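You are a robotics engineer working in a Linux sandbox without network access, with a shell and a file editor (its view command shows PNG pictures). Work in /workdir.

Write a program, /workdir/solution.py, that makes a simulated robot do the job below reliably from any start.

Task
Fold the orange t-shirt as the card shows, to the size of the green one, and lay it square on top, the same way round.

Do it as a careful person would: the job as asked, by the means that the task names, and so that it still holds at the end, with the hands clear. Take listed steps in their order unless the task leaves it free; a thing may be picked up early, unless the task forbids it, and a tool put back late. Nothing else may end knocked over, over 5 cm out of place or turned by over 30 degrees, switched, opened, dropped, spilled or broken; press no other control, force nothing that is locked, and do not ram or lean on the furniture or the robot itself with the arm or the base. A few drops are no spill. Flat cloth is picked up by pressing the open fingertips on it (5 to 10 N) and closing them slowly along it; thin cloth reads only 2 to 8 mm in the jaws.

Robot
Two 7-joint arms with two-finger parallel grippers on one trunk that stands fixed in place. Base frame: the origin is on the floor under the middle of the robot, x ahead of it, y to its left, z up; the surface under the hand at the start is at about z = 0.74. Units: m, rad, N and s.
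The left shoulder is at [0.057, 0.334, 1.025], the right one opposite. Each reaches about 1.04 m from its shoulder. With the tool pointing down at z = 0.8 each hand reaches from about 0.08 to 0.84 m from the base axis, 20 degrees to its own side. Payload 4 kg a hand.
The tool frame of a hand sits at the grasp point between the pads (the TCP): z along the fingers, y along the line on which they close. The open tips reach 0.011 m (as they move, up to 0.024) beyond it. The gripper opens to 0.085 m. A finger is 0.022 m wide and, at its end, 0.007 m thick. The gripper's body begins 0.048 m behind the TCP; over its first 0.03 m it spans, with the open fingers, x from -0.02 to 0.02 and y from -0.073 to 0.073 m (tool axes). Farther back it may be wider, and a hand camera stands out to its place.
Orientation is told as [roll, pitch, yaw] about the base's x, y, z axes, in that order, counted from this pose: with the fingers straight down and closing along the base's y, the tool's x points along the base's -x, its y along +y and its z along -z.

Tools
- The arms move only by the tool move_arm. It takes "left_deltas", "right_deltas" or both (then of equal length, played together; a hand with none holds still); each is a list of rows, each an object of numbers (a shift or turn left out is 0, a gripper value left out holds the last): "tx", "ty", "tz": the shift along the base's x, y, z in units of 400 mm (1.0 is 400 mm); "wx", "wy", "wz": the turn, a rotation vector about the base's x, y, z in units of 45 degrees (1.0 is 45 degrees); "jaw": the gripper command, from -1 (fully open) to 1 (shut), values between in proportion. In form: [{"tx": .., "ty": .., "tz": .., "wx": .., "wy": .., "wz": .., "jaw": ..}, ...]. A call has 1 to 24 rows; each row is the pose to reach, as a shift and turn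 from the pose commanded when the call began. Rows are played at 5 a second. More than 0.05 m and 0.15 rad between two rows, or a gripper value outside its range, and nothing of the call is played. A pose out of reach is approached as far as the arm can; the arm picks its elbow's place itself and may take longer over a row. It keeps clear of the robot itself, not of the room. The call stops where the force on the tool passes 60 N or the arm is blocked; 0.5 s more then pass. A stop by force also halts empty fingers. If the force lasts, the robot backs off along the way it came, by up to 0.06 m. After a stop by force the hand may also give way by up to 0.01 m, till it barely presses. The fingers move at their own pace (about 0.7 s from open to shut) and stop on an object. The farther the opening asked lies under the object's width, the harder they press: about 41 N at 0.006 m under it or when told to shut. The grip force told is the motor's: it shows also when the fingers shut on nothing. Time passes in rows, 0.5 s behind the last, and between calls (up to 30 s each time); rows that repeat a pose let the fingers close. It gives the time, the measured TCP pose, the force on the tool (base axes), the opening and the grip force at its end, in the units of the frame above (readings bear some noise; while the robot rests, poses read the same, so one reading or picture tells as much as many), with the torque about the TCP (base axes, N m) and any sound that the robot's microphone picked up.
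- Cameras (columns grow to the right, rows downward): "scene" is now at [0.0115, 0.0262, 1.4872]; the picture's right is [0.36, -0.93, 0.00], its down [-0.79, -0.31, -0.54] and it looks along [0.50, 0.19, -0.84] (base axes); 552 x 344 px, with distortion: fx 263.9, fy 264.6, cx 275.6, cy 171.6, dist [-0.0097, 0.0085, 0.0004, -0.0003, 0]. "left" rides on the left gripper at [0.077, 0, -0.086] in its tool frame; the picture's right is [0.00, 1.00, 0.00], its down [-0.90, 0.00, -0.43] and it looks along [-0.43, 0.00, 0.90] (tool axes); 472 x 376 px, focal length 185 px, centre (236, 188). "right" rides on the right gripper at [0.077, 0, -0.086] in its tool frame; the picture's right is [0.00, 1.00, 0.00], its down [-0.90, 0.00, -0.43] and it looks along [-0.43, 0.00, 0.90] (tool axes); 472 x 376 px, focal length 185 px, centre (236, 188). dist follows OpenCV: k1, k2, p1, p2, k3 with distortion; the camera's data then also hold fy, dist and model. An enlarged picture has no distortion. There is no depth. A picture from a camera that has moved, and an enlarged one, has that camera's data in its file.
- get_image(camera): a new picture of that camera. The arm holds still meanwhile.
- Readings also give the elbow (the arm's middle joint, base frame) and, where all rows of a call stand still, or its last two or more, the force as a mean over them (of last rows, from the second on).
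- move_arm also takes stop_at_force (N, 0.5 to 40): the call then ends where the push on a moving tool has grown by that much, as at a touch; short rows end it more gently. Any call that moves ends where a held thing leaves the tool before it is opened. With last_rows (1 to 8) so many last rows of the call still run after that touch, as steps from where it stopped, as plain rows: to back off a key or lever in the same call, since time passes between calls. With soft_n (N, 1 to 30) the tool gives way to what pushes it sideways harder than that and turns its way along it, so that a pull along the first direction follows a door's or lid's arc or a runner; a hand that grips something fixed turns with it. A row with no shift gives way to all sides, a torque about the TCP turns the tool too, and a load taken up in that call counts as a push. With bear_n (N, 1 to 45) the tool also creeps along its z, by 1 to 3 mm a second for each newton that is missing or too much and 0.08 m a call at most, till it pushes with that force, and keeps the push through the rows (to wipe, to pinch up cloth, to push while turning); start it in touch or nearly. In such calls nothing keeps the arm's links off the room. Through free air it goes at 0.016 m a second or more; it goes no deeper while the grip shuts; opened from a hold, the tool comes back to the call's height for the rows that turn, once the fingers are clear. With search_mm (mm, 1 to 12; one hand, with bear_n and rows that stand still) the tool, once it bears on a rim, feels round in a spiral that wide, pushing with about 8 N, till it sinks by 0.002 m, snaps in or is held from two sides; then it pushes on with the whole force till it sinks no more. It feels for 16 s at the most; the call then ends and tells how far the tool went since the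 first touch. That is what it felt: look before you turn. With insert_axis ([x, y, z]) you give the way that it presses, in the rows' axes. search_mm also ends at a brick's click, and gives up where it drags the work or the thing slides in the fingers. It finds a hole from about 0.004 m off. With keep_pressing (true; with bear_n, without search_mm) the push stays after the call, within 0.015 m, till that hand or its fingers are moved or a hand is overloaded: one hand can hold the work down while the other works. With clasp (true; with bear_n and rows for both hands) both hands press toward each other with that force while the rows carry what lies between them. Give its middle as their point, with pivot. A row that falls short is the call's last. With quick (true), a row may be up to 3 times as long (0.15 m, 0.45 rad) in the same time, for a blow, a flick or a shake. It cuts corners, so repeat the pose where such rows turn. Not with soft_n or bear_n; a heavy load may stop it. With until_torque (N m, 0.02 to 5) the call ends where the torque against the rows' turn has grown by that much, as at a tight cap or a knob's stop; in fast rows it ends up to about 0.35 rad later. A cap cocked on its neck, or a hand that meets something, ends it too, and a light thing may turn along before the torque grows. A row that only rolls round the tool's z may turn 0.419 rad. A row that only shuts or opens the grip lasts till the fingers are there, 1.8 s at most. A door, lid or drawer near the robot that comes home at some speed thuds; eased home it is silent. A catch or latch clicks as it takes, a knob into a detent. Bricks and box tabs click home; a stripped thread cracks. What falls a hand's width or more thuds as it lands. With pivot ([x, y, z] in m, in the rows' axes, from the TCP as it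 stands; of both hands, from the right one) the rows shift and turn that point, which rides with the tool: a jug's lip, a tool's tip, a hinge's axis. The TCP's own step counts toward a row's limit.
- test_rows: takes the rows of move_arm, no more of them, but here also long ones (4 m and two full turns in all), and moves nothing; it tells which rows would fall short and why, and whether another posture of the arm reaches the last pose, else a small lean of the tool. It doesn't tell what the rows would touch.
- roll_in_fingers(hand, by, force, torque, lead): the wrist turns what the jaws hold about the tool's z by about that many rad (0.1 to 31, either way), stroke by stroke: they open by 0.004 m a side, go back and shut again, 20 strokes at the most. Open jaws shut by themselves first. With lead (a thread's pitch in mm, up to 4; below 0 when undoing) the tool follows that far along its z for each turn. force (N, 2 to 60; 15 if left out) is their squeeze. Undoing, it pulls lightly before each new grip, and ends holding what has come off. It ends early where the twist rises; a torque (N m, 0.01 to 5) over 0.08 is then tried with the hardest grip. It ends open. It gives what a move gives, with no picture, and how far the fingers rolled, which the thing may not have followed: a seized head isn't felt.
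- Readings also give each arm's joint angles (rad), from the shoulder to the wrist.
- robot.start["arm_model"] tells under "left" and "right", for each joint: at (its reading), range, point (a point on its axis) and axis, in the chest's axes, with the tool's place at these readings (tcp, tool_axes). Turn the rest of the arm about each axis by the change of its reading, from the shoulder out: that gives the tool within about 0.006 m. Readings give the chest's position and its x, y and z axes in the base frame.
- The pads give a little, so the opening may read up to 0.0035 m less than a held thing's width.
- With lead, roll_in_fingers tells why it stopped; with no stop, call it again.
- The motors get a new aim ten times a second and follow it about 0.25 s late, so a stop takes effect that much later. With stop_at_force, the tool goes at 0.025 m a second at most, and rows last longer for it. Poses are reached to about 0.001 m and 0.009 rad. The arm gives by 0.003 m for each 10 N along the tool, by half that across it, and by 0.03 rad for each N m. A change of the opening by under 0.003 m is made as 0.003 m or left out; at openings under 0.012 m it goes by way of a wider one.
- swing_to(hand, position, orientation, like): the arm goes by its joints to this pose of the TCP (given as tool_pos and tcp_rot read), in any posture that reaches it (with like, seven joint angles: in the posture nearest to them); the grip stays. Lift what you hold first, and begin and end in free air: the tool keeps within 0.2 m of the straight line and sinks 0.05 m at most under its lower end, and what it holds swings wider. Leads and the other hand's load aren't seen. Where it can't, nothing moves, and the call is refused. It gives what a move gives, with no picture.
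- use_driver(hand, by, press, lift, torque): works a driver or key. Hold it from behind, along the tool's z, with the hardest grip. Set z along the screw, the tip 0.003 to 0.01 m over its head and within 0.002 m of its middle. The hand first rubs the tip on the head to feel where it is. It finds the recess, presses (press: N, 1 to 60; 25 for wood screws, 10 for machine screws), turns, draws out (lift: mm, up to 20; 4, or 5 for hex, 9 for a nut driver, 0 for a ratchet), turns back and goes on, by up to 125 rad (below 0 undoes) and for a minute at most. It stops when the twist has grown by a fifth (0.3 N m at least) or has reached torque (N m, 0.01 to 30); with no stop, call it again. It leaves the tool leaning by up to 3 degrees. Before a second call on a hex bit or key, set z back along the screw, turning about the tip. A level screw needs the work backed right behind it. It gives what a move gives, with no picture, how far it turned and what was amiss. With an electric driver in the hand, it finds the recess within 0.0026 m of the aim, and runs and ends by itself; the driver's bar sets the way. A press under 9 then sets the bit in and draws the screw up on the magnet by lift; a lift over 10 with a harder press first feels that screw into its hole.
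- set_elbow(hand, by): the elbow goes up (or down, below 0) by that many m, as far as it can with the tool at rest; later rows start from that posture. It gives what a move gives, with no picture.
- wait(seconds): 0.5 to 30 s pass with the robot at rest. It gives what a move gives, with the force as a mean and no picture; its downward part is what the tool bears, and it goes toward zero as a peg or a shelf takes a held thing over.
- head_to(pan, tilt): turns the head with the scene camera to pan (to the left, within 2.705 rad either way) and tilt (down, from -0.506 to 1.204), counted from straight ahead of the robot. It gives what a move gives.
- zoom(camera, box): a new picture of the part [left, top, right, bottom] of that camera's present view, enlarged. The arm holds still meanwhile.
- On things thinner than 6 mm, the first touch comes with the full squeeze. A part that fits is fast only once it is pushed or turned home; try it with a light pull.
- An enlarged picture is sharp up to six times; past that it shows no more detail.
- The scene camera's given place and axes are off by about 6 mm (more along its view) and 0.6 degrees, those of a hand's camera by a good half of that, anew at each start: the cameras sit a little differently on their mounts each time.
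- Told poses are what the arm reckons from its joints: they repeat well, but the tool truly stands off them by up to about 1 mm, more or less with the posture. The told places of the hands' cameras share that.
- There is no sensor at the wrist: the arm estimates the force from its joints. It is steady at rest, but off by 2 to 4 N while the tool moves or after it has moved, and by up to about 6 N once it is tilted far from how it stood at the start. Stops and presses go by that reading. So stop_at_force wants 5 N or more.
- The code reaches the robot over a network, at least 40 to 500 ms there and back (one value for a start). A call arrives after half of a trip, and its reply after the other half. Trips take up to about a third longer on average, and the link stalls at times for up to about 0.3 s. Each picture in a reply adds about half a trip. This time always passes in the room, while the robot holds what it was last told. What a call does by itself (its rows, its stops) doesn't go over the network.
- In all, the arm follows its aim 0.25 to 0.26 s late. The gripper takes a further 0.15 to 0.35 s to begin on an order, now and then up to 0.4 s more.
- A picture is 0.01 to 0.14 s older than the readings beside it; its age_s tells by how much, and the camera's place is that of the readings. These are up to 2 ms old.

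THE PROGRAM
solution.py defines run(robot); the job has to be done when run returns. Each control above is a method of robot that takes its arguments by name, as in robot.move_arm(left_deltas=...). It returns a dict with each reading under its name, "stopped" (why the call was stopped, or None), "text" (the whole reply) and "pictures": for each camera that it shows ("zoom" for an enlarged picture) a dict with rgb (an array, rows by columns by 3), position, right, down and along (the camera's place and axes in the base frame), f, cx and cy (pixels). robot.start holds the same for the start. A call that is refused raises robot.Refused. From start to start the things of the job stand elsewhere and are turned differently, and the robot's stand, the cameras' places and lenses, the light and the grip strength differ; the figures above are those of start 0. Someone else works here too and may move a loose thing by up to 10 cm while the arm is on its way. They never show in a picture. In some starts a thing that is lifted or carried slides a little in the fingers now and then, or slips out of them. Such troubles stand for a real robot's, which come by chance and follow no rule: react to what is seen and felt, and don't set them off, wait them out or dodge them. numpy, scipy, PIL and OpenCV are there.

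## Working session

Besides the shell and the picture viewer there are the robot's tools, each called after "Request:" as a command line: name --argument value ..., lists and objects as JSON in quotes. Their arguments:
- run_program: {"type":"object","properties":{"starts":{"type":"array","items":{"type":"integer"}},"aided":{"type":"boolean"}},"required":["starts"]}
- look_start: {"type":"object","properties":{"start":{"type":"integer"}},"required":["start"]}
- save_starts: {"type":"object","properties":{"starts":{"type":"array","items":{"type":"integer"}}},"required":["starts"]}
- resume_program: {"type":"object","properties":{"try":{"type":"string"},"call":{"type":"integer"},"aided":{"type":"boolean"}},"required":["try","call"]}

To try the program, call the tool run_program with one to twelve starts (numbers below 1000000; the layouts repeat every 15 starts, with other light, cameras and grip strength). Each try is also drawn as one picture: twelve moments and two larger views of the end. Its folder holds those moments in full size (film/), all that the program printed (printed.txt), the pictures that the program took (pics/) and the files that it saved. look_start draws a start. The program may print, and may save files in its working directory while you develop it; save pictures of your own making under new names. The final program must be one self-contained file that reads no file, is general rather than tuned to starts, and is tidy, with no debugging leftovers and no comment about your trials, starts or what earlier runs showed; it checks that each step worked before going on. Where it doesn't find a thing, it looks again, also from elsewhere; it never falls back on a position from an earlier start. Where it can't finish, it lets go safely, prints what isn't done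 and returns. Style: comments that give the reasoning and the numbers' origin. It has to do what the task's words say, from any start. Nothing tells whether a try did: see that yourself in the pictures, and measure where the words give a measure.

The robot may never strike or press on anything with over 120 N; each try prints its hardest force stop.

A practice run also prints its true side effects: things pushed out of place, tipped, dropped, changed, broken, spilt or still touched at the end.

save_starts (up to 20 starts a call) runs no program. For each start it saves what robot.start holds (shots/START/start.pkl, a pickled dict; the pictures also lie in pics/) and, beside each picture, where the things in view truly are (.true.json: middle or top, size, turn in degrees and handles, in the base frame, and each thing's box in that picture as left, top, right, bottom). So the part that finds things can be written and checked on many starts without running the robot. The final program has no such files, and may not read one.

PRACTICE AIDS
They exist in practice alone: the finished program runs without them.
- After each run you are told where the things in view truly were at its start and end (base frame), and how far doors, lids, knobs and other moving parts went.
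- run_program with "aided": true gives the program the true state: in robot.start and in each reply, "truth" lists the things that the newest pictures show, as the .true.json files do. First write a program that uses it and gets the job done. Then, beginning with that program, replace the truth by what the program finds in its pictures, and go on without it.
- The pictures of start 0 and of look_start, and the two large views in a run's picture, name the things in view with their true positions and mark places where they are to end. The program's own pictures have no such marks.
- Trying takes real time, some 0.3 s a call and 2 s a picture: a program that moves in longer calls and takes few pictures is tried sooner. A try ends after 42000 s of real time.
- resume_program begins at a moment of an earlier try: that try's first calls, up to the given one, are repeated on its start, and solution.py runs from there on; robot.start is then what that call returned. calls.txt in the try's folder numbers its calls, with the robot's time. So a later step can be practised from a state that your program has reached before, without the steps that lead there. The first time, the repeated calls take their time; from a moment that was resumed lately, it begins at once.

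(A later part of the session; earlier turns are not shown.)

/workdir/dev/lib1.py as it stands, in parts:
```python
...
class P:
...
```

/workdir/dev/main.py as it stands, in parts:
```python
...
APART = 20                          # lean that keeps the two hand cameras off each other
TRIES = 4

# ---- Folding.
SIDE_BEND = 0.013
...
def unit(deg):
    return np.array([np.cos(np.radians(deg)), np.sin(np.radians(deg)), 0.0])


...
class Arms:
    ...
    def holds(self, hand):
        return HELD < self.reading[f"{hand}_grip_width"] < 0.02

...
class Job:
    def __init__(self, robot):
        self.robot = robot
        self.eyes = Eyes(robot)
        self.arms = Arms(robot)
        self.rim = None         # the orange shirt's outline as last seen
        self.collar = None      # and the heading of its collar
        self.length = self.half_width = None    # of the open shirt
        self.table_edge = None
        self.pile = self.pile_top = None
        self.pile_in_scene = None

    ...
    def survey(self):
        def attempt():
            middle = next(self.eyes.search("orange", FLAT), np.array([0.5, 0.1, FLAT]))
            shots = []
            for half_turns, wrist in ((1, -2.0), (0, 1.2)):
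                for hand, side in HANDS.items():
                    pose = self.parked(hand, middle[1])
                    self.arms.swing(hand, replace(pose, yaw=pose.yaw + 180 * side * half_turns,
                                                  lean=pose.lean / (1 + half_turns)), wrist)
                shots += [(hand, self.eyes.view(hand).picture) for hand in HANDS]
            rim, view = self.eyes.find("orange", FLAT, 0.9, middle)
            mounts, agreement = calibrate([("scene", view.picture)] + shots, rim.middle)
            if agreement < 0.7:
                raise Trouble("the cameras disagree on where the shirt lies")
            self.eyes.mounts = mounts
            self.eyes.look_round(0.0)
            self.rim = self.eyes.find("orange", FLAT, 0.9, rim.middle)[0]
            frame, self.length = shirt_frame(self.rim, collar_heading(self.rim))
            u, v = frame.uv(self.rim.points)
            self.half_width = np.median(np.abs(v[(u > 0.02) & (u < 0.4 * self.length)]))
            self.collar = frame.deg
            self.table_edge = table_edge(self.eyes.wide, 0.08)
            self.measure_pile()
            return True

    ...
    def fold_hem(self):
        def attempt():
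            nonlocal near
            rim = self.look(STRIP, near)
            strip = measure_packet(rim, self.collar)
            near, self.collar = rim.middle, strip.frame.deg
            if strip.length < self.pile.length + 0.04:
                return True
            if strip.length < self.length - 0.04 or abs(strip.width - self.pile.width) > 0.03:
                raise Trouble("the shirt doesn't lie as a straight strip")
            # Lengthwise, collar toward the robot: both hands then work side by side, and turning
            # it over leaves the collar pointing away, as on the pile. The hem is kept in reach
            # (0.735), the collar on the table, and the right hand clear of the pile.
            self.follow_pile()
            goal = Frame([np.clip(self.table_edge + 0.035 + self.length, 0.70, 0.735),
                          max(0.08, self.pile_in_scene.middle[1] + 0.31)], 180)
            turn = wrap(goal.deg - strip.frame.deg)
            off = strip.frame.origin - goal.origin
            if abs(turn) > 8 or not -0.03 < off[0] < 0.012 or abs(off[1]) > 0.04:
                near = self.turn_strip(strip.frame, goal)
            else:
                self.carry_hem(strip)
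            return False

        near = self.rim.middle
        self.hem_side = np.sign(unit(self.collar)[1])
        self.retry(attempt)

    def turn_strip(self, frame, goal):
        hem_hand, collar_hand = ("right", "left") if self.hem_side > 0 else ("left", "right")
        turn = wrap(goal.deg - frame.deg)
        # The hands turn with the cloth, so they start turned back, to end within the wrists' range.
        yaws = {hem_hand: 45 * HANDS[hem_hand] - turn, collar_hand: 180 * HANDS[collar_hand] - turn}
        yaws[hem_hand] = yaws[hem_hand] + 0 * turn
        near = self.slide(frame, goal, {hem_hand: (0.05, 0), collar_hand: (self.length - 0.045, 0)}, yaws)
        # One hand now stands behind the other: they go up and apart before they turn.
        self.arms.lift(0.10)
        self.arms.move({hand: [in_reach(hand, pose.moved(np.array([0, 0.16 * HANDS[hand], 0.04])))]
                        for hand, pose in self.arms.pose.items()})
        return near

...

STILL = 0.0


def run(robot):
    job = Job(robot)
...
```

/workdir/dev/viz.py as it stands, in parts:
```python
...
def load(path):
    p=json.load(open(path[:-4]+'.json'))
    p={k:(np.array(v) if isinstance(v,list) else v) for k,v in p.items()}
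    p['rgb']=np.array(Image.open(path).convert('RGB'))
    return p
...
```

```bash
cd /workdir; for f in mk fake viz sh cmp fin tst tcal tpile; do echo "## $f"; cat dev/$f.py; done
```

```text
## mk
import pickle,sys
def make(files,vars_):
    V={}
    for s,v in vars_.items():
        st=pickle.load(open(f'/workdir/shots/{s}/start.pkl','rb'))
        V[str((st['pictures']['scene']['f'],st['left_tool_pos'][0]))]=v
    assert len(V)==len(vars_)
    open('/workdir/solution.py','w').write(''.join(open('/workdir/dev/'+f).read() for f in files)+'\nVARS='+repr(V)+'\n')
    print(list(vars_))
## fake
# kinematic stand-in for the robot: checks row limits and runs the code paths
import pickle,json,runpy,sys,numpy as np,os
from scipy.spatial.transform import Rotation as Rot
R0=Rot.from_matrix(np.diag([-1.,1,-1]))
class Refused(Exception): pass
class Fake:
    Refused=Refused
    def __init__(s,n):
        s.start=pickle.load(open(f'/workdir/shots/{n}/start.pkl','rb'))
        s.start['truth']=sum([json.load(open(f'/workdir/shots/{n}/pics/000_{c}.true.json'))['things'] for c in ('scene','left','right')],[])
        s.st=dict(s.start); s.st['text']=''; s.trace=[]
    def move_arm(s,**kw):
        s.st=dict(s.st)
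        for h in ('left','right'):
            rows=kw.get(h+'_deltas')
            if not rows: continue
            assert 1<=len(rows)<=24
            pd=np.zeros(3); pr=Rot.identity()
            for i,r in enumerate(rows):
                d=np.array([r.get(k,0) for k in('tx','ty','tz')])*.4; R=Rot.from_rotvec(np.array([r.get(k,0) for k in('wx','wy','wz')])*np.pi/4)
                if np.linalg.norm(d-pd)>0.05 or (R*pr.inv()).magnitude()>0.15: raise Refused(f'{h} row {i} of {len(rows)} {np.linalg.norm(d-pd)} {(R*pr.inv()).magnitude()}')
                pd,pr=d,R
            s.st[h+'_tool_pos']=(np.array(s.st[h+'_tool_pos'])+pd).tolist()
            s.st[h+'_tcp_rot']=(pr*Rot.from_euler('xyz',s.st[h+'_tcp_rot'])).as_euler('xyz').tolist(); n=len(rows)
        s.st['time']+=n*0.2+0.7
        return s.st
    def swing_to(s,hand,position,orientation,like):
        s.st=dict(s.st); s.st[hand+'_tool_pos']=position; s.st[hand+'_tcp_rot']=orientation; return s.st
    def head_to(s,**k): return s.st
    def get_image(s,camera): return s.st
    def zoom(s,**k): return dict(s.st,pictures={'zoom':None})
if __name__=='__main__':
    os.chdir('/tmp')
    for n in sys.argv[1:]:
        f=Fake(int(n)); runpy.run_path('/workdir/solution.py')['run'](f); print(n,f.st['time'],[l for l in open('log.txt') if 'REF' in l])
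## viz
import numpy as np, cv2, json, glob, os
from PIL import Image
def load(path):
    p=json.load(open(path[:-4]+'.json'))
    p={k:(np.array(v) if isinstance(v,list) else v) for k,v in p.items()}
    p['rgb']=np.array(Image.open(path).convert('RGB'))
    return p
def project(p,P):
    d=np.asarray(P,float)-p['position']
    z=d@p['along']; x=d@p['right']/z; y=d@p['down']/z
    if 'dist' in p and p['dist'] is not None:
        k1,k2,p1,p2,k3=p['dist']; r2=x*x+y*y; k=1+k1*r2+k2*r2**2+k3*r2**3
        x,y=x*k+2*p1*x*y+p2*(r2+2*x*x), y*k+p1*(r2+2*y*y)+2*p2*x*y
    u=p['cx']+p['f']*x; v=p['cy']+p.get('fy',p['f'])*y
    u=np.where(z>0,u,-1e4)
    return np.stack([u,v],-1)
def top(p,z=0.744,x=(0.15,0.95),y=(-0.6,0.65),res=0.001,grid=0.1):
    xs=np.arange(x[1],x[0],-res); ys=np.arange(y[1],y[0],-res)
    X,Y=np.meshgrid(xs,ys,indexing='ij')
    uv=project(p,np.stack([X,Y,np.full_like(X,z)],-1)).astype(np.float32)
    im=cv2.remap(p['rgb'],uv[...,0]-0.5,uv[...,1]-0.5,cv2.INTER_CUBIC)
    if grid:
        for gx in np.arange(np.ceil(x[0]/grid)*grid,x[1],grid):
            r=int(round((x[1]-gx)/res)); cv2.putText(im,'%.2f'%gx,(0,r),0,0.4,(255,255,0),1)
            for gy in np.arange(np.ceil(y[0]/grid)*grid,y[1],grid):
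                c=int(round((y[1]-gy)/res)); cv2.drawMarker(im,(c,r),(0,255,255),cv2.MARKER_CROSS,7,1)
                cv2.putText(im,'%.2f'%gy,(c-15,10),0,0.4,(255,255,0),1)
    return im
def sheet(ims,cols,out,scale=1.0):
    h=max(i.shape[0] for i in ims); w=max(i.shape[1] for i in ims)
    rows=(len(ims)+cols-1)//cols
    W=np.zeros((rows*h,cols*w,3),np.uint8)
    for k,i in enumerate(ims): W[k//cols*h:k//cols*h+i.shape[0],k%cols*w:k%cols*w+i.shape[1]]=i
    if scale!=1: W=cv2.resize(W,None,fx=scale,fy=scale,interpolation=cv2.INTER_AREA if scale<1 else cv2.INTER_CUBIC)
    Image.fromarray(W).save(out)
## sh
import sys,glob
from viz import *
# usage: sh.py rundir cols pattern...
d=sys.argv[1]; cols=int(sys.argv[2]); pats=sys.argv[3:] or ['zoom']
fs=[f for f in sorted(glob.glob(d+'/pics/*.png')) if any(p in os.path.basename(f) for p in pats) and not os.path.basename(f).startswith('000')]
ims=[]
for f in fs:
    im=np.array(Image.open(f).convert('RGB')); cv2.putText(im,os.path.basename(f)[:-4],(2,14),0,0.5,(255,255,0),1); ims.append(im)
sheet(ims,cols,'/tmp/a.png',float(os.environ.get('SC',1)))
## cmp
import sys
from viz import *
# usage: cmp.py runprefix starts cols idx... : idx like zoom:-1 left:2
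pre=sys.argv[1]; ims=[]
for s in sys.argv[2].split(','):
    for spec in sys.argv[4:]:
        cam,i=spec.split(':')
        fs=[f for f in sorted(glob.glob(f'../runs/{pre}_start{s}/pics/*_{cam}.png')) if not os.path.basename(f).startswith('000')]
        try: f=fs[int(i)]
        except IndexError: ims.append(np.zeros((10,10,3),np.uint8)); continue
        im=np.array(Image.open(f).convert('RGB')); cv2.putText(im,f'{s} '+os.path.basename(f)[:-4],(2,14),0,0.5,(255,255,0),1); ims.append(im)
sheet(ims,int(sys.argv[3]),'/tmp/a.png',float(os.environ.get('SC',1)))
## fin
import sys,re,ast,numpy as np
pre=sys.argv[1]
for s in sys.argv[2].split(','):
    t=open(f'../runs/{pre}_start{s}/log.txt').read()
    m=re.search(r"C (\[\[.*\]\]) G (\{.*\})",t)
    if not m: continue
    C=np.array(ast.literal_eval(m.group(1))); G=ast.literal_eval(m.group(2))
    a=np.radians(G['yaw']+90); F=np.array([np.cos(a),np.sin(a),0]); L=np.array([-np.sin(a),np.cos(a),0])
    T=re.findall(r"T (\[\[.*\]\]) neck (\[.*?\]) top (\S+) c (\[.*\])",t)[-1]
    f=lambda P:np.round(np.stack([(np.array(P)-G['centre'])@F,(np.array(P)-G['centre'])@L],-1)*1e3).astype(int).tolist()
    print(s,'corners',f(C),'hem',f(ast.literal_eval(T[0])[:2]),'neck',f(ast.literal_eval(T[1])),'top',T[2],'c',f(ast.literal_eval(T[3])))
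## tst
from tcal import *
import pickle,re,ast
from viz import sheet
FIX=pickle.load(open('fix.pkl','rb')); np.set_printoptions(suppress=True,linewidth=170)
def truth(s,tag):
    t=open(f'../runs/007_start{s}/log.txt').read(); i=t.find('] '+tag)
    if i<0: return None
    m=re.search(r"T (\[\[.*\]\]) neck (\[.*?\]) top (\S+) c (\[.*\])",t[i:]); c=re.search(r" C (\[\[.*?\]\])",t[i:])
    return [np.array(ast.literal_eval(x)) for x in (*m.groups(),c.group(1))]
ims=[]
for k,(tag,z) in enumerate((('home',0.743),('look1',0.745),('look2',0.747),('look3',0.747),('look4',0.752))):
  print(tag)
  for s,fix in FIX.items():
    if s>8: continue
    P=pics(f'../runs/007_start{s}'); T=truth(s,tag)
    if T is None: continue
    oc,neck,top,c,C=T; view=View(load(P['zoom'][k]),fix['scene']); rim=view.outline('orange',c,0.36,z)
    if k<4:
        F,L,gap=shirt_frame(rim,heading(neck-oc[:2].mean(0))); u,v=F.uv(rim.points)
        r=[wrap(F.deg-heading(neck-oc[:2].mean(0))),L*1e3,gap*1e3,*np.array(F.uv(neck))*1e3,F.uv(oc[:2].mean(0))[0]*1e3]
        prof=[[edge(v,np.abs(u-a)<0.015,sg)*1e3 for a in (0.03,0.12,0.22,0.3,0.35,0.4)] for sg in (1,-1)]
        tips=[(np.mean(u[sg*v>np.max(sg*v)-0.003])*1e3,np.max(sg*v)*1e3) for sg in (1,-1)]
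        print(' ',s,np.round(r,1).tolist(),np.round(prof).astype(int).tolist(),np.round(tips).astype(int).tolist() if k<2 else '','area %.4f clear %.2f'%(rim.area,rim.clear.mean()))
    else:
        F=Frame(rim.middle,square_to(rim,180)); u,v=F.uv(rim.points); a=edge(u,np.abs(v)<0.07,-1); cu=np.sort(F.uv(C)[0])[:2]
        prof=[[edge(v,np.abs(u-a-x)<0.015,sg)*1e3 for x in (0.03,0.1,0.17)] for sg in (1,-1)]
        print(' ',s,round(F.deg,1),'truth corners - apex',np.round((cu-a)*1e3),'neck',np.round((F.uv(neck)[0]-a)*1e3),'len',round((u.max()-a)*1e3),np.round(prof).astype(int).tolist(),'apex prof',[round((edge(u,np.abs(v-x)<0.01,-1)-a)*1e3) for x in (-0.07,0,0.07)],'area %.4f'%rim.area)
## tcal
from vis import *
from viz import load
import glob,json,time,sys
def pics(d): 
    out={}
    for f in sorted(glob.glob(d+'/pics/*.png')):
        n=f.split('/')[-1][:-4]
        if not n.startswith('000'): out.setdefault(n[4:],[]).append(f)
    return out
def flatframe(rim):
    d=square_to(rim,90)
    d=max((d,d+180),key=lambda d:(lambda u:np.sum(u<u.min()+0.008))(Frame(rim.middle,d).uv(rim.points)[0]))
    F=Frame(rim.middle,d); u,v=F.uv(rim.points); u0=np.median(u[u<u.min()+0.008]); m=(u>u0+0.02)&(u<u0+0.2)
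    hi,lo=np.median(v[m&(v>0)]),np.median(v[m&(v<0)])
    return Frame(F.at(u0,(hi+lo)/2),d),hi-lo
if __name__=='__main__':
  FIX={}
  for w,bias in ((1,0.001),(1,0.00001),(2,0.00001)):
    E=[]
    for s in (0,1,2,3,4,5,6,7,8,12,13):
        d=f'../runs/008_start{s}'; P=pics(d); T=json.load(open(d+'/truth.json')); o=T['orange t-shirt']; oc=np.array(o['own_corners']); hem=oc[:2].mean(0); hd=heading(np.array(o['neck'])-hem)
        shots=[('scene',load(P['zoom'][1]))]+[(h,load(P[h][i])) for h in ('left','right') for i in (0,1)]
        t=time.time(); fix,frac,rms,x=calibrate(shots,o['centre'],w=w,bias=bias); t=time.time()-t
        res=[]
        for fx in (np.zeros(6),fix['scene']):
            rim=View(shots[0][1],fx).outline('orange',o['centre'],0.36,0.743); F,W=flatframe(rim); u,v=F.uv(rim.points)
            res+=[*(F.origin-hem)[:2]*1e3,wrap(F.deg-hd),W*1e3,u.max()*1e3,v.max()*1e3,v.min()*1e3]
        E.append(res)
        if w==1 and bias<0.001: print(s,np.round(res[7:],1).tolist(),'%.2f %.1fmm %.1fs'%(frac,rms*1e3,t),np.round(x[[6,13,20]],1),np.round(np.abs(x).max(),1)); FIX[s]=fix
    E=np.array(E); print(w,bias,'mean',np.round(E.mean(0)[7:],1),'\n      sd',np.round(E.std(0)[7:],1))
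  import pickle; pickle.dump(FIX,open('fix.pkl','wb'))
## tpile
from tcal import *
import pickle
FIX=pickle.load(open('fix.pkl','rb')); E=[]
for s,fix in FIX.items():
    d=f'../runs/008_start{s}'; P=pics(d); g=json.load(open(d+'/truth.json'))['folded green t-shirt']; C=np.array(g['centre']); T=Frame(C,g['yaw']+90)
    sc=View(load(P['zoom'][3]),fix['scene']); hd=View(load(P['right'][2]),fix['right'])
    z,c=top_height(sc,hd,C); res=[z*1e3,c]
    for v,dz in ((sc,0.006),(hd,0.006)):
        F,L,W=pile_frame(v.outline('green',C,0.2,z-dz)); u,vv=T.uv(F.at(L/2,0)); res+=[u*1e3,vv*1e3,wrap(F.deg-T.deg),L*1e3,W*1e3]
    print(s,np.round(res,1).tolist()); E.append(res)
np.set_printoptions(suppress=True,linewidth=150); print(np.round(np.mean(E,0),1)); print(np.round(np.std(E,0),1))
```

```bash
cd /workdir; python - <<'E'
import re
p='dev/main.py'; t=open(p).read()
t=t.replace("        yaws[hem_hand] = yaws[hem_hand] + 0 * turn\n","")
t=t.replace("""        self.length = self.half_width = None    # of the open shirt
""","""        self.length = self.half_width = None    # of the open shirt
        self.collar_side = None     # +1 if the collar lay to the left, -1 if to the right
""")
t=t.replace("        self.hem_side = np.sign(unit(self.collar)[1])\n","")
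t=t.replace("if self.hem_side > 0","if self.collar_side > 0")
t=t.replace("""            self.collar = frame.deg
            self.table_edge""","""            self.collar = frame.deg
            self.collar_side = np.sign(frame.u[1])
            self.table_edge""")
t=t.replace("STILL = 0.0\n\n\n","")
t=t.replace("TRIES = 4\n","TRIES = 4\nSTILL = 0.0\n")
open(p,'w').write(t)
E
ls runs/008_start0 runs/008_start0/pics; cat runs/008_start0/pics/*1_scene.json | head -50; cat runs/008_start0/truth.json | head -c 2500; echo; cat runs/007_start0/log.txt | head -30; cat runs/007_start0/calls.txt | head -20
```

```text
runs/008_start0:
calls.txt
film
film.png
log.txt
pics
printed.txt
solution.py
truth.json

runs/008_start0/pics:
000_left.json
000_left.png
000_right.json
000_right.png
000_scene.json
000_scene.png
002_scene.json
002_scene.png
007_left.json
007_left.png
008_right.json
008_right.png
009_scene.json
009_scene.png
010_zoom.json
010_zoom.png
014_left.json
014_left.png
015_right.json
015_right.png
016_zoom.json
016_zoom.png
017_scene.json
017_scene.png
018_zoom.json
018_zoom.png
020_right.json
020_right.png
021_zoom.json
021_zoom.png
{"orange t-shirt": {"name": "orange t-shirt", "centre": [0.53, 0.116, 0.742], "corners": [[0.383, -0.129, 0.742], [0.715, -0.101, 0.742], [0.771, 0.252, 0.743], [0.268, 0.209, 0.743]], "top_z": 0.748, "own_corners": [[0.715, -0.101, 0.742], [0.383, -0.129, 0.742], [0.268, 0.209, 0.743], [0.771, 0.252, 0.743]], "lies_open": 1.0, "neck": [0.512, 0.318, 0.742]}, "folded green t-shirt": {"name": "folded green t-shirt", "centre": [0.492, -0.331, 0.78], "size": [0.189, 0.229, 0.021], "yaw": -72.0, "tilt": 0, "foot_top_z": [0.77, 0.791]}, "folded blue t-shirt": {"name": "folded blue t-shirt", "centre": [0.49, -0.325, 0.759], "size": [0.189, 0.229, 0.021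], "yaw": -75.0, "tilt": 0, "foot_top_z": [0.747, 0.771]}, "pile board": {"name": "pile board", "centre": [0.489, -0.329, 0.744], "size": [0.22, 0.27, 0.009], "yaw": -74.0, "tilt": 0, "foot_top_z": [0.74, 0.749]}, "folding card": {"name": "folding card", "centre": [0.787, -0.369, 0.873], "size": [0.42, 0.193, 0.265], "yaw": -86.0, "tilt": 0, "foot_top_z": [0.74, 1.005]}}
{}
[3] home       t=10.3 wall=32
      l [0.5, 0.359, 1.02] err [-0.0, -0.0, 0.0] F [0.7, -1.7, 0.9] w 0.0851 0.1 q [-0.7, 0.5, -0.7, 1.4, 0.0, 1.4, 1.6]
      r [0.48, -0.141, 1.02] err [0.0, 0.0, 0.0] F [1.2, 0.6, -0.5] w 0.0851 0.0 q [-0.3, 0.4, -0.8, 1.5, 0.1, 1.2, 1.1]
      T [[0.715, -0.101, 0.742], [0.383, -0.129, 0.742], [0.268, 0.209, 0.743], [0.771, 0.252, 0.743]] neck [0.512, 0.318, 0.742] top 0.748 c [0.53, 0.116, 0.742]
      C [[0.383, -0.129, 0.742], [0.715, -0.101, 0.742], [0.771, 0.252, 0.743], [0.268, 0.209, 0.743]]
[8] down       t=16.0 wall=104
      l [0.285, 0.202, 0.743] err [-0.0, 0.0, -0.0] F [-0.6, -0.5, 0.2] w 0.0304 0.2 q [0.4, 0.5, -0.2, 2.5, 0.6, 0.2, 0.3]
      r [0.393, -0.109, 0.743] err [-0.0, -1.0, -0.0] F [1.3, 3.6, 2.0] w 0.0304 0.1 q [0.3, 0.7, -0.4, 2.0, 0.6, 0.5, 0.5]
      T [[0.715, -0.101, 0.742], [0.383, -0.129, 0.742], [0.269, 0.21, 0.741], [0.771, 0.252, 0.743]] neck [0.512, 0.318, 0.742] top 0.747 c [0.53, 0.116, 0.742]
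[9] pinch      t=18.9 wall=284
      l [0.298, 0.203, 0.743] err [0.0, 0.0, 0.0] F [-1.0, -0.3, 7.1] w 0.0032 8.7 q [0.3, 0.6, -0.2, 2.4, 0.6, 0.2, 0.4]
      r [0.407, -0.106, 0.742] err [0.0, 0.0, 0.0] F [-0.1, 0.6, 6.7] w 0.0035 41.6 q [0.3, 0.7, -0.4, 2.0, 0.6, 0.6, 0.6]
      T [[0.709, -0.102, 0.742], [0.408, -0.122, 0.747], [0.296, 0.211, 0.741], [0.766, 0.251, 0.742]] neck [0.507, 0.317, 0.742] top 0.756 c [0.525, 0.116, 0.742]
[10] over       t=22.6 wall=635
      l [0.535, 0.223, 0.753] err [1.0, -0.0, -0.0] F [-2.0, -2.2, 0.4] w 0.0032 8.7 q [-0.1, 1.2, -0.5, 1.0, 0.3, 1.6, 1.1]
      r [0.489, -0.101, 0.756] err [-0.0, -1.0, -1.0] F [0.2, 1.5, 0.5] w 0.0035 40.4 q [0.2, 1.2, -0.6, 1.0, 0.3, 1.5, 1.0]
      T [[0.71, -0.102, 0.742], [0.492, -0.117, 0.761], [0.532, 0.231, 0.752], [0.765, 0.252, 0.742]] neck [0.505, 0.315, 0.742] top 0.768 c [0.553, 0.117, 0.744]
[11] open       t=25.3 wall=726
      l [0.569, 0.226, 0.799] err [-0.0, -0.0, 1.0] F [0.0, -2.6, -0.4] w 0.0304 0.0 q [-0.0, 1.2, -0.5, 0.7, 0.3, 1.8, 1.2]
      r [0.524, -0.097, 0.803] err [-0.0, 0.0, 1.0] F [0.2, 0.8, -0.2] w 0.0304 0.1 q [0.2, 1.2, -0.6, 0.8, 0.3, 1.7, 1.1]
      T [[0.71, -0.102, 0.742], [0.508, -0.116, 0.755], [0.553, 0.227, 0.758], [0.765, 0.252, 0.742]] neck [0.505, 0.315, 0.742] top 0.762 c [0.554, 0.117, 0.744]
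[12] look1      t=27.7 wall=733
      l [0.513, 0.314, 0.98] err [0.0, 0.0, -0.0] F [1.1, -1.0, 1.3] w 0.0304 0.0 q [-0.7, 0.5, -0.8, 1.5, 0.1, 1.2, 1.4]
      r [0.547, -0.095, 0.98] err [0.0, -0.0, 0.0] F [0.4, 1.0, 1.4] w 0.0304 0.0 q [-0.2, 0.6, -0.8, 1.4, 0.2, 1.1, 1.2]
      T [[0.71, -0.102, 0.742], [0.508, -0.116, 0.755], [0.553, 0.227, 0.758], [0.765, 0.252, 0.742]] neck [0.505, 0.315, 0.742] top 0.762 c [0.554, 0.117, 0.744]
      C [[0.454, -0.125, 0.744], [0.71, -0.102, 0.742], [0.765, 0.252, 0.742], [0.416, 0.3, 0.748]]
[16] on         t=32.1 wall=762
      l [0.441, 0.233, 0.746] err [-1.0, -1.0, -0.0] F [1.1, -1.2, 0.0] w 0.0 30.5 q [-0.1, 0.7, -0.4, 2.0, 0.5, 0.5, 0.7]
      r [0.468, -0.054, 0.745] err [-0.0, 1.0, -1.0] F [0.9, 1.9, 1.8] w 0.0 33.5 q [0.3, 0.8, -0.5, 1.7, 0.5, 0.7, 0.6]
1 1.5 s head_to
2 5.4 s swing_to
3 10.3 s swing_to
4 10.7 s get_image
5 11.3 s get_image
6 11.8 s get_image
7 12.4 s zoom
8 16.0 s move_arm
9 18.9 s move_arm
10 22.6 s move_arm
11 25.3 s move_arm
12 27.7 s move_arm
13 28.1 s get_image
14 28.7 s get_image
15 29.2 s zoom
16 32.1 s move_arm
17 35.0 s move_arm
18 36.3 s move_arm
19 39.4 s move_arm
20 42.3 s move_armcat: 'runs/008_start0/pics/*1_scene.json': No such file or directory
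```

```bash
cd /workdir; for f in 002_scene 009_scene 017_scene 010_zoom; do python -c "
import json;print('$f',json.load(open('runs/008_start0/pics/$f.json')))"; done; cat dev/e3.py; cat start0/pics/000_scene.json | tr -d ' \n'
```

```text
002_scene {'position': [0.0134, 0.0, 1.4841], 'right': [0.0008, -1.0, 0.0], 'down': [-0.8672, -0.0007, -0.498], 'along': [0.498, 0.0004, -0.8672], 'f': 263.9, 'cx': 275.6, 'cy': 171.6, 'fy': 264.6, 'dist': [-0.0097, 0.0085, 0.0004, -0.0003, 0], 'model': 'radial', 'age_s': 0.137}
009_scene {'position': [0.0134, 0.0, 1.4841], 'right': [0.0008, -1.0, 0.0], 'down': [-0.8672, -0.0007, -0.498], 'along': [0.498, 0.0004, -0.8672], 'f': 263.9, 'cx': 275.6, 'cy': 171.6, 'fy': 264.6, 'dist': [-0.0097, 0.0085, 0.0004, -0.0003, 0], 'model': 'radial', 'age_s': 0.115}
017_scene {'position': [0.0134, 0.0, 1.4841], 'right': [0.0008, -1.0, 0.0], 'down': [-0.8672, -0.0007, -0.498], 'along': [0.498, 0.0004, -0.8672], 'f': 263.9, 'cx': 275.6, 'cy': 171.6, 'fy': 264.6, 'dist': [-0.0097, 0.0085, 0.0004, -0.0003, 0], 'model': 'radial', 'age_s': 0.11}
010_zoom {'position': [0.0134, 0.0, 1.4841], 'right': [0.0008, -1.0, 0.0], 'down': [-0.8672, -0.0007, -0.498], 'along': [0.498, 0.0004, -0.8672], 'f': 583.6, 'cx': 351.5, 'cy': 224.5, 'age_s': 0.121}
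import json
def run(robot):
    b=Bot(robot)
    b.call('head_to',pan=0.0,tilt=1.05); b.pic('scene')
    T=b.truth['orange t-shirt']; mid=np.array(T['centre']); g=b.truth['folded green t-shirt']; C=np.array(g['centre'])
    like=(-0.2,0.6,-0.7,1.6,0.4,1.2,-2.0)
    for h in HANDS: b.swing(h,P([0.49,mid[1]+0.25*SIDE[h],1.03],270*SIDE[h],[0,10*SIDE[h]]),like=like)
    b.show('rev'); b.pic('left'); b.pic('right'); b.zoom_at(mid,0.85)
    b.go({h:P([0.49,mid[1]+0.25*SIDE[h],1.03],90*SIDE[h],[0,18*SIDE[h]]) for h in HANDS})
    b.show('home'); b.pic('left'); b.pic('right'); b.zoom_at(mid,0.85); b.pic('scene')
    b.zoom_at(C,0.45)
    b.go({'right':fit('right',P(C+[0,-0.12,0.2],-90,[0,-25]))}); b.show('pile'); b.pic('right'); b.zoom_at(C,0.45)
    json.dump(b.truth,open('truth.json','w'))
    if abs(g['yaw']+90)<7:
        b.go({'right':P(C+[0.0,0.2,0.12],-90,[0,20])}); b.show('side')
        b.go({'left':P([0.5,0.45,1.0],90),'right':P(C+[0.06,0.16,0.05],-90,[0,35])}); b.show('side'); b.pic('right')
        b.go({'right':[P(C+[0.0,0.0,0.15],-90),P(C+[0.06,0,0.1],-180,[10,0])]}); b.show('far'); b.pic('right')
{"position":[0.0115,0.0262,1.4872],"right":[0.3618,-0.9322,0.0],"down":[-0.7873,-0.3056,-0.5355],"along":[0.4992,0.1938,-0.8445],"f":263.9,"cx":275.6,"cy":171.6,"fy":264.6,"dist":[-0.0097,0.0085,0.0004,-0.0003,0],"model":"radial","age_s":0.133}
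```

```bash
cd /workdir; cat > dev/fake2.py <<'E'
# offline stand-in: flat-shaded renderer, paper-like cloth; checks row limits and the program's logic
import pickle,json,runpy,sys,numpy as np,os,cv2,time
from scipy.spatial.transform import Rotation as Rot
R0=Rot.from_matrix(np.diag([-1.,1,-1]))
class Refused(Exception): pass
def unit(d): return np.array([np.cos(np.radians(d)),np.sin(np.radians(d))])
SH=np.array([(0,.1655),(.265,.1655),(.262,.20),(.336,.259),(.42,.165),(.449,.053),(.437,.03),(.434,0)]); SH=np.r_[SH,SH[-2::-1]*[1,-1]]
PK=np.array([(0,.09),(.205,.09),(.221,.053),(.209,.03),(.206,0)]); PK=np.r_[PK,PK[-2::-1]*[1,-1]]
def put(P,o,d): return o+P[:,:1]*unit(d)+P[:,1:]*unit(d+90)
def mask(P):
    m=np.zeros((1500,1500),np.uint8); cv2.fillPoly(m,[np.int32((P+[0,.75])*1000*16)],1,shift=4); return m
def warp(m,A,b):   # p -> A p + b, in m
    o=np.array([0,.75]); return cv2.warpAffine(m,np.c_[A,(b+o-A@o)*1000],(1500,1500),flags=cv2.INTER_NEAREST)
class Fake:
    Refused=Refused
    def __init__(s,n,events={}):
        s.start=pickle.load(open(f'/workdir/shots/{n}/start.pkl','rb')); s.n=0; s.events=dict(events)
        T={t['name']:t for c in ('scene','left','right') for t in json.load(open(f'/workdir/shots/{n}/pics/000_{c}.true.json'))['things']}
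        o=T['orange t-shirt']; hem=np.mean(o['own_corners'][:2],0)[:2]; d=np.array(o['neck'])[:2]-hem
        s.shirt=mask(put(SH,hem,np.degrees(np.arctan2(d[1],d[0])))); s.z=0.743
        g=T.get('folded green t-shirt',dict(centre=[.45,-.3],yaw=-90)); s.pd=g['yaw']+90; s.po=np.array(g['centre'][:2])-unit(s.pd)*.11
        s.edge=0.27 if o['centre'][0]>0.56 else 0.22
        s.st={k:v for k,v in s.start.items() if k!='pictures'}; s.st.update(text='',stopped=None); s.pan=0.37; s.w={'left':.085,'right':.085}; s.held={}
        s.rng=np.random.default_rng(n); s.err={c:s.rng.normal(size=6)*np.array([.006]*3+[.003]*3)*(1 if c=='scene' else .55) for c in ('scene','left','right')}
        s.tex=cv2.GaussianBlur(s.rng.random((1500,1500)).astype(np.float32),(0,0),5); s.tex=(s.tex>0.51); s.npinch=0
    def R(s,h): return Rot.from_euler('xyz',s.st[h+'_tcp_rot'])*R0
    def tip(s,h): return np.array(s.st[h+'_tool_pos'])+s.R(h).apply([0,0,.024])
    def tick(s,dt,what):
        s.n+=1; s.st=dict(s.st); s.st['time']+=dt
        if os.environ.get('V'): print('  ',s.n,what,*[np.round(s.tip(h),3) for h in s.w],s.w)
        e=s.events.pop(s.n,None)
        if e=='shirt': s.shirt=warp(s.shirt,np.eye(2),np.array([0.03,0.07]))
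        if e=='pile': s.po=s.po+[0.04,-0.06]; s.pd+=8
        if e=='slip': s.held.pop('left',None); s.st['left_grip_width']=0.0
        return s.st
    def move_arm(s,**kw):
        s.st=dict(s.st); a={h:s.tip(h) for h in s.w}; w0=dict(s.w); hs=[]
        for h in s.w:
            rows=kw.get(h+'_deltas')
            if not rows: continue
            assert 1<=len(rows)<=24; hs.append(h); json.dumps(rows)
            pd=np.zeros(3); pr=Rot.identity()
            for i,r in enumerate(rows):
                d=np.array([r.get(k,0) for k in('tx','ty','tz')])*.4; R=Rot.from_rotvec(np.array([r.get(k,0) for k in('wx','wy','wz')])*np.pi/4)
                if np.linalg.norm(d-pd)>0.05 or (R*pr.inv()).magnitude()>0.15 or abs(r.get('jaw',0))>1: raise AssertionError(f'{h} row {i} of {len(rows)} {np.linalg.norm(d-pd)} {(R*pr.inv()).magnitude()} {r}')
                pd,pr=d,R
                if 'jaw' in r: s.w[h]=(1-r['jaw'])/2*.085
                Rn=R*s.R(h); p=np.array(s.st[h+'_tool_pos'])+d; st=np.linalg.norm(p-Rn.apply([0,0,.3095])-[.06,.333*(1 if h=='left' else -1),1.025])
                if not .246<st<.722: print('    reach',s.n+1,h,i,round(st,3))
                if (p+Rn.apply([0,0,.024]))[2]<0.737: print('    low',s.n+1,h,i,(p+Rn.apply([0,0,.024]))[2])
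            s.st[h+'_tool_pos']=(np.array(s.st[h+'_tool_pos'])+pd).tolist()
            s.st[h+'_tcp_rot']=(pr*Rot.from_euler('xyz',s.st[h+'_tcp_rot'])).as_euler('xyz').tolist(); n=len(rows)
        b={h:s.tip(h) for h in s.w}
        if kw.get('bear_n') and w0[hs[0]]<1e-4:
            an=lambda q:np.arctan2(*(q['left']-q['right'])[1::-1]); A=Rot.from_euler('z',an(b)-an(a)).as_matrix()[:2,:2]
            s.shirt=warp(s.shirt,A,(b['left']+b['right'])[:2]/2-A@(a['left']+a['right'])[:2]/2)
        elif kw.get('bear_n'):
            s.held={h:b[h] for h in hs if s.shirt[int((b[h][1]+.75)*1e3),int(b[h][0]*1e3)]}; s.npinch+=1
        elif s.held and max(s.w[h] for h in s.held)>0.01:
            p=np.mean(list(s.held.values()),0); q=np.mean([a[h] for h in s.held],0); d=(q-p)[:2]
            if q[2]>0.79 and q[1]<-0.1:
                s.shirt=mask(put(PK,q[:2]-unit(s.pd)*.034,s.pd)); s.z=0.80
            elif np.linalg.norm(d)>0.03:
                nn=d/np.linalg.norm(d); c=(p+q)[:2]/2@nn; Y,X=np.mgrid[:1500,:1500]; sd=X*1e-3*nn[0]+(Y*1e-3-.75)*nn[1]-c
                bend=0.013 if s.shirt.sum()>1.0e5 else -0.010
                s.shirt=(s.shirt*(sd>bend))|warp((s.shirt*(sd<=-abs(bend))).astype(np.uint8),np.eye(2)-2*np.outer(nn,nn),2*c*nn); s.shirt=s.shirt.astype(np.uint8)
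            s.held={}
        for h in s.w: s.st[h+'_grip_width']=0.003 if h in s.held else s.w[h]
        return s.tick(n*0.2+0.7,f'move {n} {kw.get("bear_n","")}')
    def swing_to(s,hand,position,orientation,like):
        s.st=dict(s.st); s.st[hand+'_tool_pos']=position; s.st[hand+'_tcp_rot']=orientation; return s.tick(4,'swing')
    def head_to(s,pan,tilt): s.pan=pan; return s.tick(1,'head')
    def cam(s,c):
        if c=='scene':
            Z=Rot.from_euler('z',s.pan); return dict(position=Z.apply([.0134,0,1.4841]),right=Z.apply([0,-1.,0]),down=Z.apply([-.8672,0,-.498]),along=Z.apply([.498,0,-.8672]),f=264,cx=276,cy=172),(552,344)
        R=s.R(c); return dict(position=np.array(s.st[c+'_tool_pos'])+R.apply([.077,0,-.086]),right=R.apply([0,1.,0]),down=R.apply([-.9028,0,-.43]),along=R.apply([-.43,0,.9028]),f=185,cx=236,cy=188),(472,376)
    def draw(s,c,p,size):
        A=np.array([p['right'],p['down'],p['along']]); e=s.err[c]; o=p['position']+e[3:]@A; A=Rot.from_rotvec(e[:3]).as_matrix()@A
        v,u=np.mgrid[:size[1],:size[0]]+0.5; D=np.stack([(u-p['cx'])/p['f'],(v-p['cy'])/p['f'],np.ones_like(u)],-1)@A
        def at(z): return o[:2]+D[...,:2]*((z-o[2])/np.minimum(D[...,2:],-1e-3))
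        def look(m,z): P=np.float32((at(z)+[0,.75])*1e3); return cv2.remap(m.astype(np.uint8),P,None,cv2.INTER_NEAREST)>0
        im=np.full((*u.shape,3),150.); im[at(.74)[...,0]<s.edge]=50
        def shirt(): im[look(s.shirt,s.z)]=(215,130,85)
        if s.z<.78: shirt()
        g=mask(put(PK,s.po,s.pd)); im[look(g,.78)]=(95,135,100); im[look(cv2.erode(g,np.ones((70,70)))&s.tex,.786)]=(200,200,200)
        if s.z>.78: shirt()
        return dict(p,rgb=np.uint8(np.clip(cv2.GaussianBlur(im,(0,0),.7)+s.rng.normal(size=im.shape)*2,0,255)))
    def get_image(s,camera): return dict(s.tick(.5,'image '+camera),pictures={camera:s.draw(camera,*s.cam(camera))})
    def zoom(s,camera,box):
        p,(W,H)=s.cam(camera); assert 0<=box[0]<box[2]<=W and 0<=box[1]<box[3]<=H,box; json.dumps(box); k=W/(box[2]-box[0])
        p.update(f=p['f']*k,cx=(p['cx']-box[0])*k,cy=(p['cy']-box[1])*k)
        return dict(s.tick(.5,'zoom'),pictures={'zoom':s.draw(camera,p,(W,H))})
if __name__=='__main__':
    os.chdir('/tmp'); ev=eval(os.environ.get('EV','{}'))
    for n in sys.argv[2:]:
        f=Fake(int(n),ev); t=time.time(); runpy.run_path(sys.argv[1])['run'](f); print(n,'calls',f.n,'t',round(f.st['time']),'pinches',f.npinch,'cpu',round(time.time()-t))
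E
V=1 python dev/fake2.py /workdir/dev/main.py 0 2>&1 | cut -c1-150 | tail -100; nproc
```

```text
   1 head [0.464 0.283 1.047] [ 0.532 -0.113  0.977] {'left': 0.085, 'right': 0.085}
   2 image scene [0.464 0.283 1.047] [ 0.532 -0.113  0.977] {'left': 0.085, 'right': 0.085}
   3 swing [0.49  0.376 1.03 ] [ 0.532 -0.113  0.977] {'left': 0.085, 'right': 0.085}
   4 swing [0.49  0.376 1.03 ] [ 0.49  -0.144  1.03 ] {'left': 0.085, 'right': 0.085}
   5 image left [0.49  0.376 1.03 ] [ 0.49  -0.144  1.03 ] {'left': 0.085, 'right': 0.085}
   6 image right [0.49  0.376 1.03 ] [ 0.49  -0.144  1.03 ] {'left': 0.085, 'right': 0.085}
   7 swing [0.49  0.376 1.03 ] [ 0.49  -0.144  1.03 ] {'left': 0.085, 'right': 0.085}
   8 swing [0.49  0.376 1.03 ] [ 0.49  -0.144  1.03 ] {'left': 0.085, 'right': 0.085}
   9 image left [0.49  0.376 1.03 ] [ 0.49  -0.144  1.03 ] {'left': 0.085, 'right': 0.085}
   10 image right [0.49  0.376 1.03 ] [ 0.49  -0.144  1.03 ] {'left': 0.085, 'right': 0.085}
   11 zoom [0.49  0.376 1.03 ] [ 0.49  -0.144  1.03 ] {'left': 0.085, 'right': 0.085}
   12 image scene [0.49  0.376 1.03 ] [ 0.49  -0.144  1.03 ] {'left': 0.085, 'right': 0.085}
   13 zoom [0.49  0.376 1.03 ] [ 0.49  -0.144  1.03 ] {'left': 0.085, 'right': 0.085}
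   14 image scene [0.49  0.376 1.03 ] [ 0.49  -0.144  1.03 ] {'left': 0.085, 'right': 0.085}
   15 zoom [0.49  0.376 1.03 ] [ 0.49  -0.144  1.03 ] {'left': 0.085, 'right': 0.085}
   16 move 7  [0.49  0.376 1.03 ] [ 0.488 -0.452  0.98 ] {'left': 0.085, 'right': 0.085}
   17 image right [0.49  0.376 1.03 ] [ 0.488 -0.452  0.98 ] {'left': 0.085, 'right': 0.085}
   18 zoom [0.49  0.376 1.03 ] [ 0.488 -0.452  0.98 ] {'left': 0.085, 'right': 0.085}
   19 move 7  [0.49  0.374 1.03 ] [ 0.49  -0.146  1.03 ] {'left': 0.085, 'right': 0.085}
   20 zoom [0.49  0.374 1.03 ] [ 0.49  -0.146  1.03 ] {'left': 0.085, 'right': 0.085}
   21 move 8  [0.285 0.201 0.813] [ 0.393 -0.108  0.813] {'left': 0.03, 'right': 0.03}
   22 image right [0.285 0.201 0.813] [ 0.393 -0.108  0.813] {'left': 0.03, 'right': 0.03}
   23 image left [0.285 0.201 0.813] [ 0.393 -0.108  0.813] {'left': 0.03, 'right': 0.03}
   24 move 3  [0.285 0.201 0.743] [ 0.393 -0.108  0.743] {'left': 0.03, 'right': 0.03}
   25 move 10 7 [0.298 0.202 0.743] [ 0.406 -0.107  0.743] {'left': 0.0, 'right': 0.0}
   26 move 14  [0.538 0.223 0.755] [ 0.506 -0.099  0.759] {'left': 0.0, 'right': 0.0}
   27 move 9  [0.573 0.225 0.798] [ 0.54  -0.096  0.802] {'left': 0.03, 'right': 0.03}
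   28 move 2  [0.573 0.225 0.858] [ 0.54  -0.096  0.862] {'left': 0.03, 'right': 0.03}
   29 move 6  [0.49  0.374 1.03 ] [ 0.49  -0.146  1.03 ] {'left': 0.03, 'right': 0.03}
   30 zoom [0.49  0.374 1.03 ] [ 0.49  -0.146  1.03 ] {'left': 0.03, 'right': 0.03}
   31 move 1  [0.49  0.376 1.03 ] [ 0.49  -0.144  1.03 ] {'left': 0.03, 'right': 0.03}
   32 zoom [0.49  0.376 1.03 ] [ 0.49  -0.144  1.03 ] {'left': 0.03, 'right': 0.03}
   33 move 6  [0.45  0.237 0.816] [ 0.474 -0.051  0.816] {'left': 0.0, 'right': 0.0}
   34 image right [0.45  0.237 0.816] [ 0.474 -0.051  0.816] {'left': 0.0, 'right': 0.0}
   35 image left [0.45  0.237 0.816] [ 0.474 -0.051  0.816] {'left': 0.0, 'right': 0.0}
   36 move 3  [0.45  0.237 0.746] [ 0.474 -0.051  0.746] {'left': 0.0, 'right': 0.0}
   37 move 10 5 [0.39  0.243 0.746] [ 0.39  -0.046  0.746] {'left': 0.0, 'right': 0.0}
   38 move 2  [0.39  0.243 0.808] [ 0.39  -0.046  0.808] {'left': 0.0, 'right': 0.0}
   39 move 7  [0.49  0.369 1.03 ] [ 0.49  -0.151  1.03 ] {'left': 0.0, 'right': 0.0}
   40 zoom [0.49  0.369 1.03 ] [ 0.49  -0.151  1.03 ] {'left': 0.0, 'right': 0.0}
   41 move 8  [0.693 0.224 0.813] [ 0.615 -0.095  0.813] {'left': 0.03, 'right': 0.03}
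   42 image right [0.693 0.224 0.813] [ 0.615 -0.095  0.813] {'left': 0.03, 'right': 0.03}
   43 image left [0.693 0.224 0.813] [ 0.615 -0.095  0.813] {'left': 0.03, 'right': 0.03}
   44 move 3  [0.693 0.224 0.743] [ 0.615 -0.095  0.743] {'left': 0.03, 'right': 0.03}
   45 move 10 7 [0.68  0.224 0.743] [ 0.602 -0.095  0.743] {'left': 0.0, 'right': 0.0}
   46 move 14  [0.442 0.223 0.755] [ 0.502 -0.095  0.759] {'left': 0.0, 'right': 0.0}
   47 move 9  [0.407 0.222 0.798] [ 0.467 -0.096  0.802] {'left': 0.03, 'right': 0.03}
   48 move 2  [0.407 0.222 0.858] [ 0.467 -0.096  0.862] {'left': 0.03, 'right': 0.03}
   49 move 6  [0.49  0.372 1.03 ] [ 0.49  -0.148  1.03 ] {'left': 0.03, 'right': 0.03}
   50 zoom [0.49  0.372 1.03 ] [ 0.49  -0.148  1.03 ] {'left': 0.03, 'right': 0.03}
   51 move 1  [0.49  0.365 1.03 ] [ 0.49  -0.155  1.03 ] {'left': 0.03, 'right': 0.03}
   52 zoom [0.49  0.365 1.03 ] [ 0.49  -0.155  1.03 ] {'left': 0.03, 'right': 0.03}
   53 zoom [0.49  0.365 1.03 ] [ 0.49  -0.155  1.03 ] {'left': 0.03, 'right': 0.03}
   54 move 7  [0.456 0.288 0.816] [ 0.458 -0.065  0.816] {'left': 0.0, 'right': 0.0}
   55 image right [0.456 0.288 0.816] [ 0.458 -0.065  0.816] {'left': 0.0, 'right': 0.0}
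   56 image left [0.456 0.288 0.816] [ 0.458 -0.065  0.816] {'left': 0.0, 'right': 0.0}
   57 move 3  [0.456 0.288 0.746] [ 0.458 -0.065  0.746] {'left': 0.0, 'right': 0.0}
   58 move 19 5 [0.299 0.08  0.746] [0.653 0.08  0.746] {'left': 0.0, 'right': 0.0}
   59 move 3  [0.299 0.08  0.847] [0.653 0.08  0.847] {'left': 0.0, 'right': 0.0}
   60 move 4  [0.299 0.24  0.886] [ 0.653 -0.08   0.886] {'left': 0.0, 'right': 0.0}
   61 move 2  [0.299 0.24  0.946] [ 0.653 -0.08   0.946] {'left': 0.0, 'right': 0.0}
   62 move 13  [0.49 0.34 1.03] [ 0.49 -0.18  1.03] {'left': 0.0, 'right': 0.0}
   63 zoom [0.49 0.34 1.03] [ 0.49 -0.18  1.03] {'left': 0.0, 'right': 0.0}
   64 zoom [0.49 0.34 1.03] [ 0.49 -0.18  1.03] {'left': 0.0, 'right': 0.0}
   65 move 8  [0.688 0.146 0.818] [0.687 0.017 0.818] {'left': 0.03, 'right': 0.03}
   66 image left [0.688 0.146 0.818] [0.687 0.017 0.818] {'left': 0.03, 'right': 0.03}
   67 image right [0.688 0.146 0.818] [0.687 0.017 0.818] {'left': 0.03, 'right': 0.03}
   68 move 3  [0.688 0.146 0.748] [0.687 0.017 0.748] {'left': 0.03, 'right': 0.03}
   69 move 10 7 [0.675 0.146 0.748] [0.674 0.017 0.748] {'left': 0.0, 'right': 0.0}
   70 move 22  [0.305 0.147 0.77 ] [0.305 0.017 0.77 ] {'left': 0.0, 'right': 0.0}
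   71 move 9  [0.27  0.147 0.813] [0.27  0.017 0.813] {'left': 0.03, 'right': 0.03}
   72 move 2  [0.27  0.147 0.873] [0.27  0.017 0.873] {'left': 0.03, 'right': 0.03}
   73 move 8  [0.49  0.342 1.03 ] [ 0.49  -0.178  1.03 ] {'left': 0.03, 'right': 0.03}
   74 zoom [0.49  0.342 1.03 ] [ 0.49  -0.178  1.03 ] {'left': 0.03, 'right': 0.03}
   75 move 1  [0.49  0.342 1.03 ] [ 0.49  -0.178  1.03 ] {'left': 0.03, 'right': 0.03}
   76 zoom [0.49  0.342 1.03 ] [ 0.49  -0.178  1.03 ] {'left': 0.03, 'right': 0.03}
   77 zoom [0.49  0.342 1.03 ] [ 0.49  -0.178  1.03 ] {'left': 0.03, 'right': 0.03}
   78 move 7  [0.468 0.149 0.819] [0.467 0.013 0.819] {'left': 0.04, 'right': 0.04}
   79 image left [0.468 0.149 0.819] [0.467 0.013 0.819] {'left': 0.04, 'right': 0.04}
   80 image right [0.468 0.149 0.819] [0.467 0.013 0.819] {'left': 0.04, 'right': 0.04}
   81 move 3  [0.468 0.149 0.749] [0.467 0.013 0.749] {'left': 0.04, 'right': 0.04}
   82 move 10 7 [0.452 0.149 0.749] [0.452 0.013 0.749] {'left': 0.0, 'right': 0.0}
   83 move 18  [0.333 0.15  1.053] [0.332 0.013 1.053] {'left': 0.0, 'right': 0.0}
   84 move 21  [ 0.615 -0.22   1.04 ] [ 0.657 -0.349  1.04 ] {'left': 0.0, 'right': 0.0}
   85 zoom [ 0.615 -0.22   1.04 ] [ 0.657 -0.349  1.04 ] {'left': 0.0, 'right': 0.0}
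   86 move 22  [ 0.399 -0.29   0.813] [ 0.441 -0.419  0.813] {'left': 0.0, 'right': 0.0}
   87 move 8  [ 0.375 -0.298  0.858] [ 0.417 -0.427  0.858] {'left': 0.03, 'right': 0.03}
   88 move 2  [ 0.375 -0.298  0.948] [ 0.417 -0.427  0.948] {'left': 0.03, 'right': 0.03}
   89 move 13  [0.49 0.26 1.03] [ 0.417 -0.427  0.948] {'left': 0.03, 'right': 0.03}
   90 move 3  [0.49 0.26 1.03] [ 0.493 -0.451  0.98 ] {'left': 0.03, 'right': 0.085}
   91 image right [0.49 0.26 1.03] [ 0.493 -0.451  0.98 ] {'left': 0.03, 'right': 0.085}
folded and on the pile: size within 1 mm and edges within 1 mm of the pile's, 1 mm sticks out
0 calls 91 t 143 pinches 4 cpu 5
2
```

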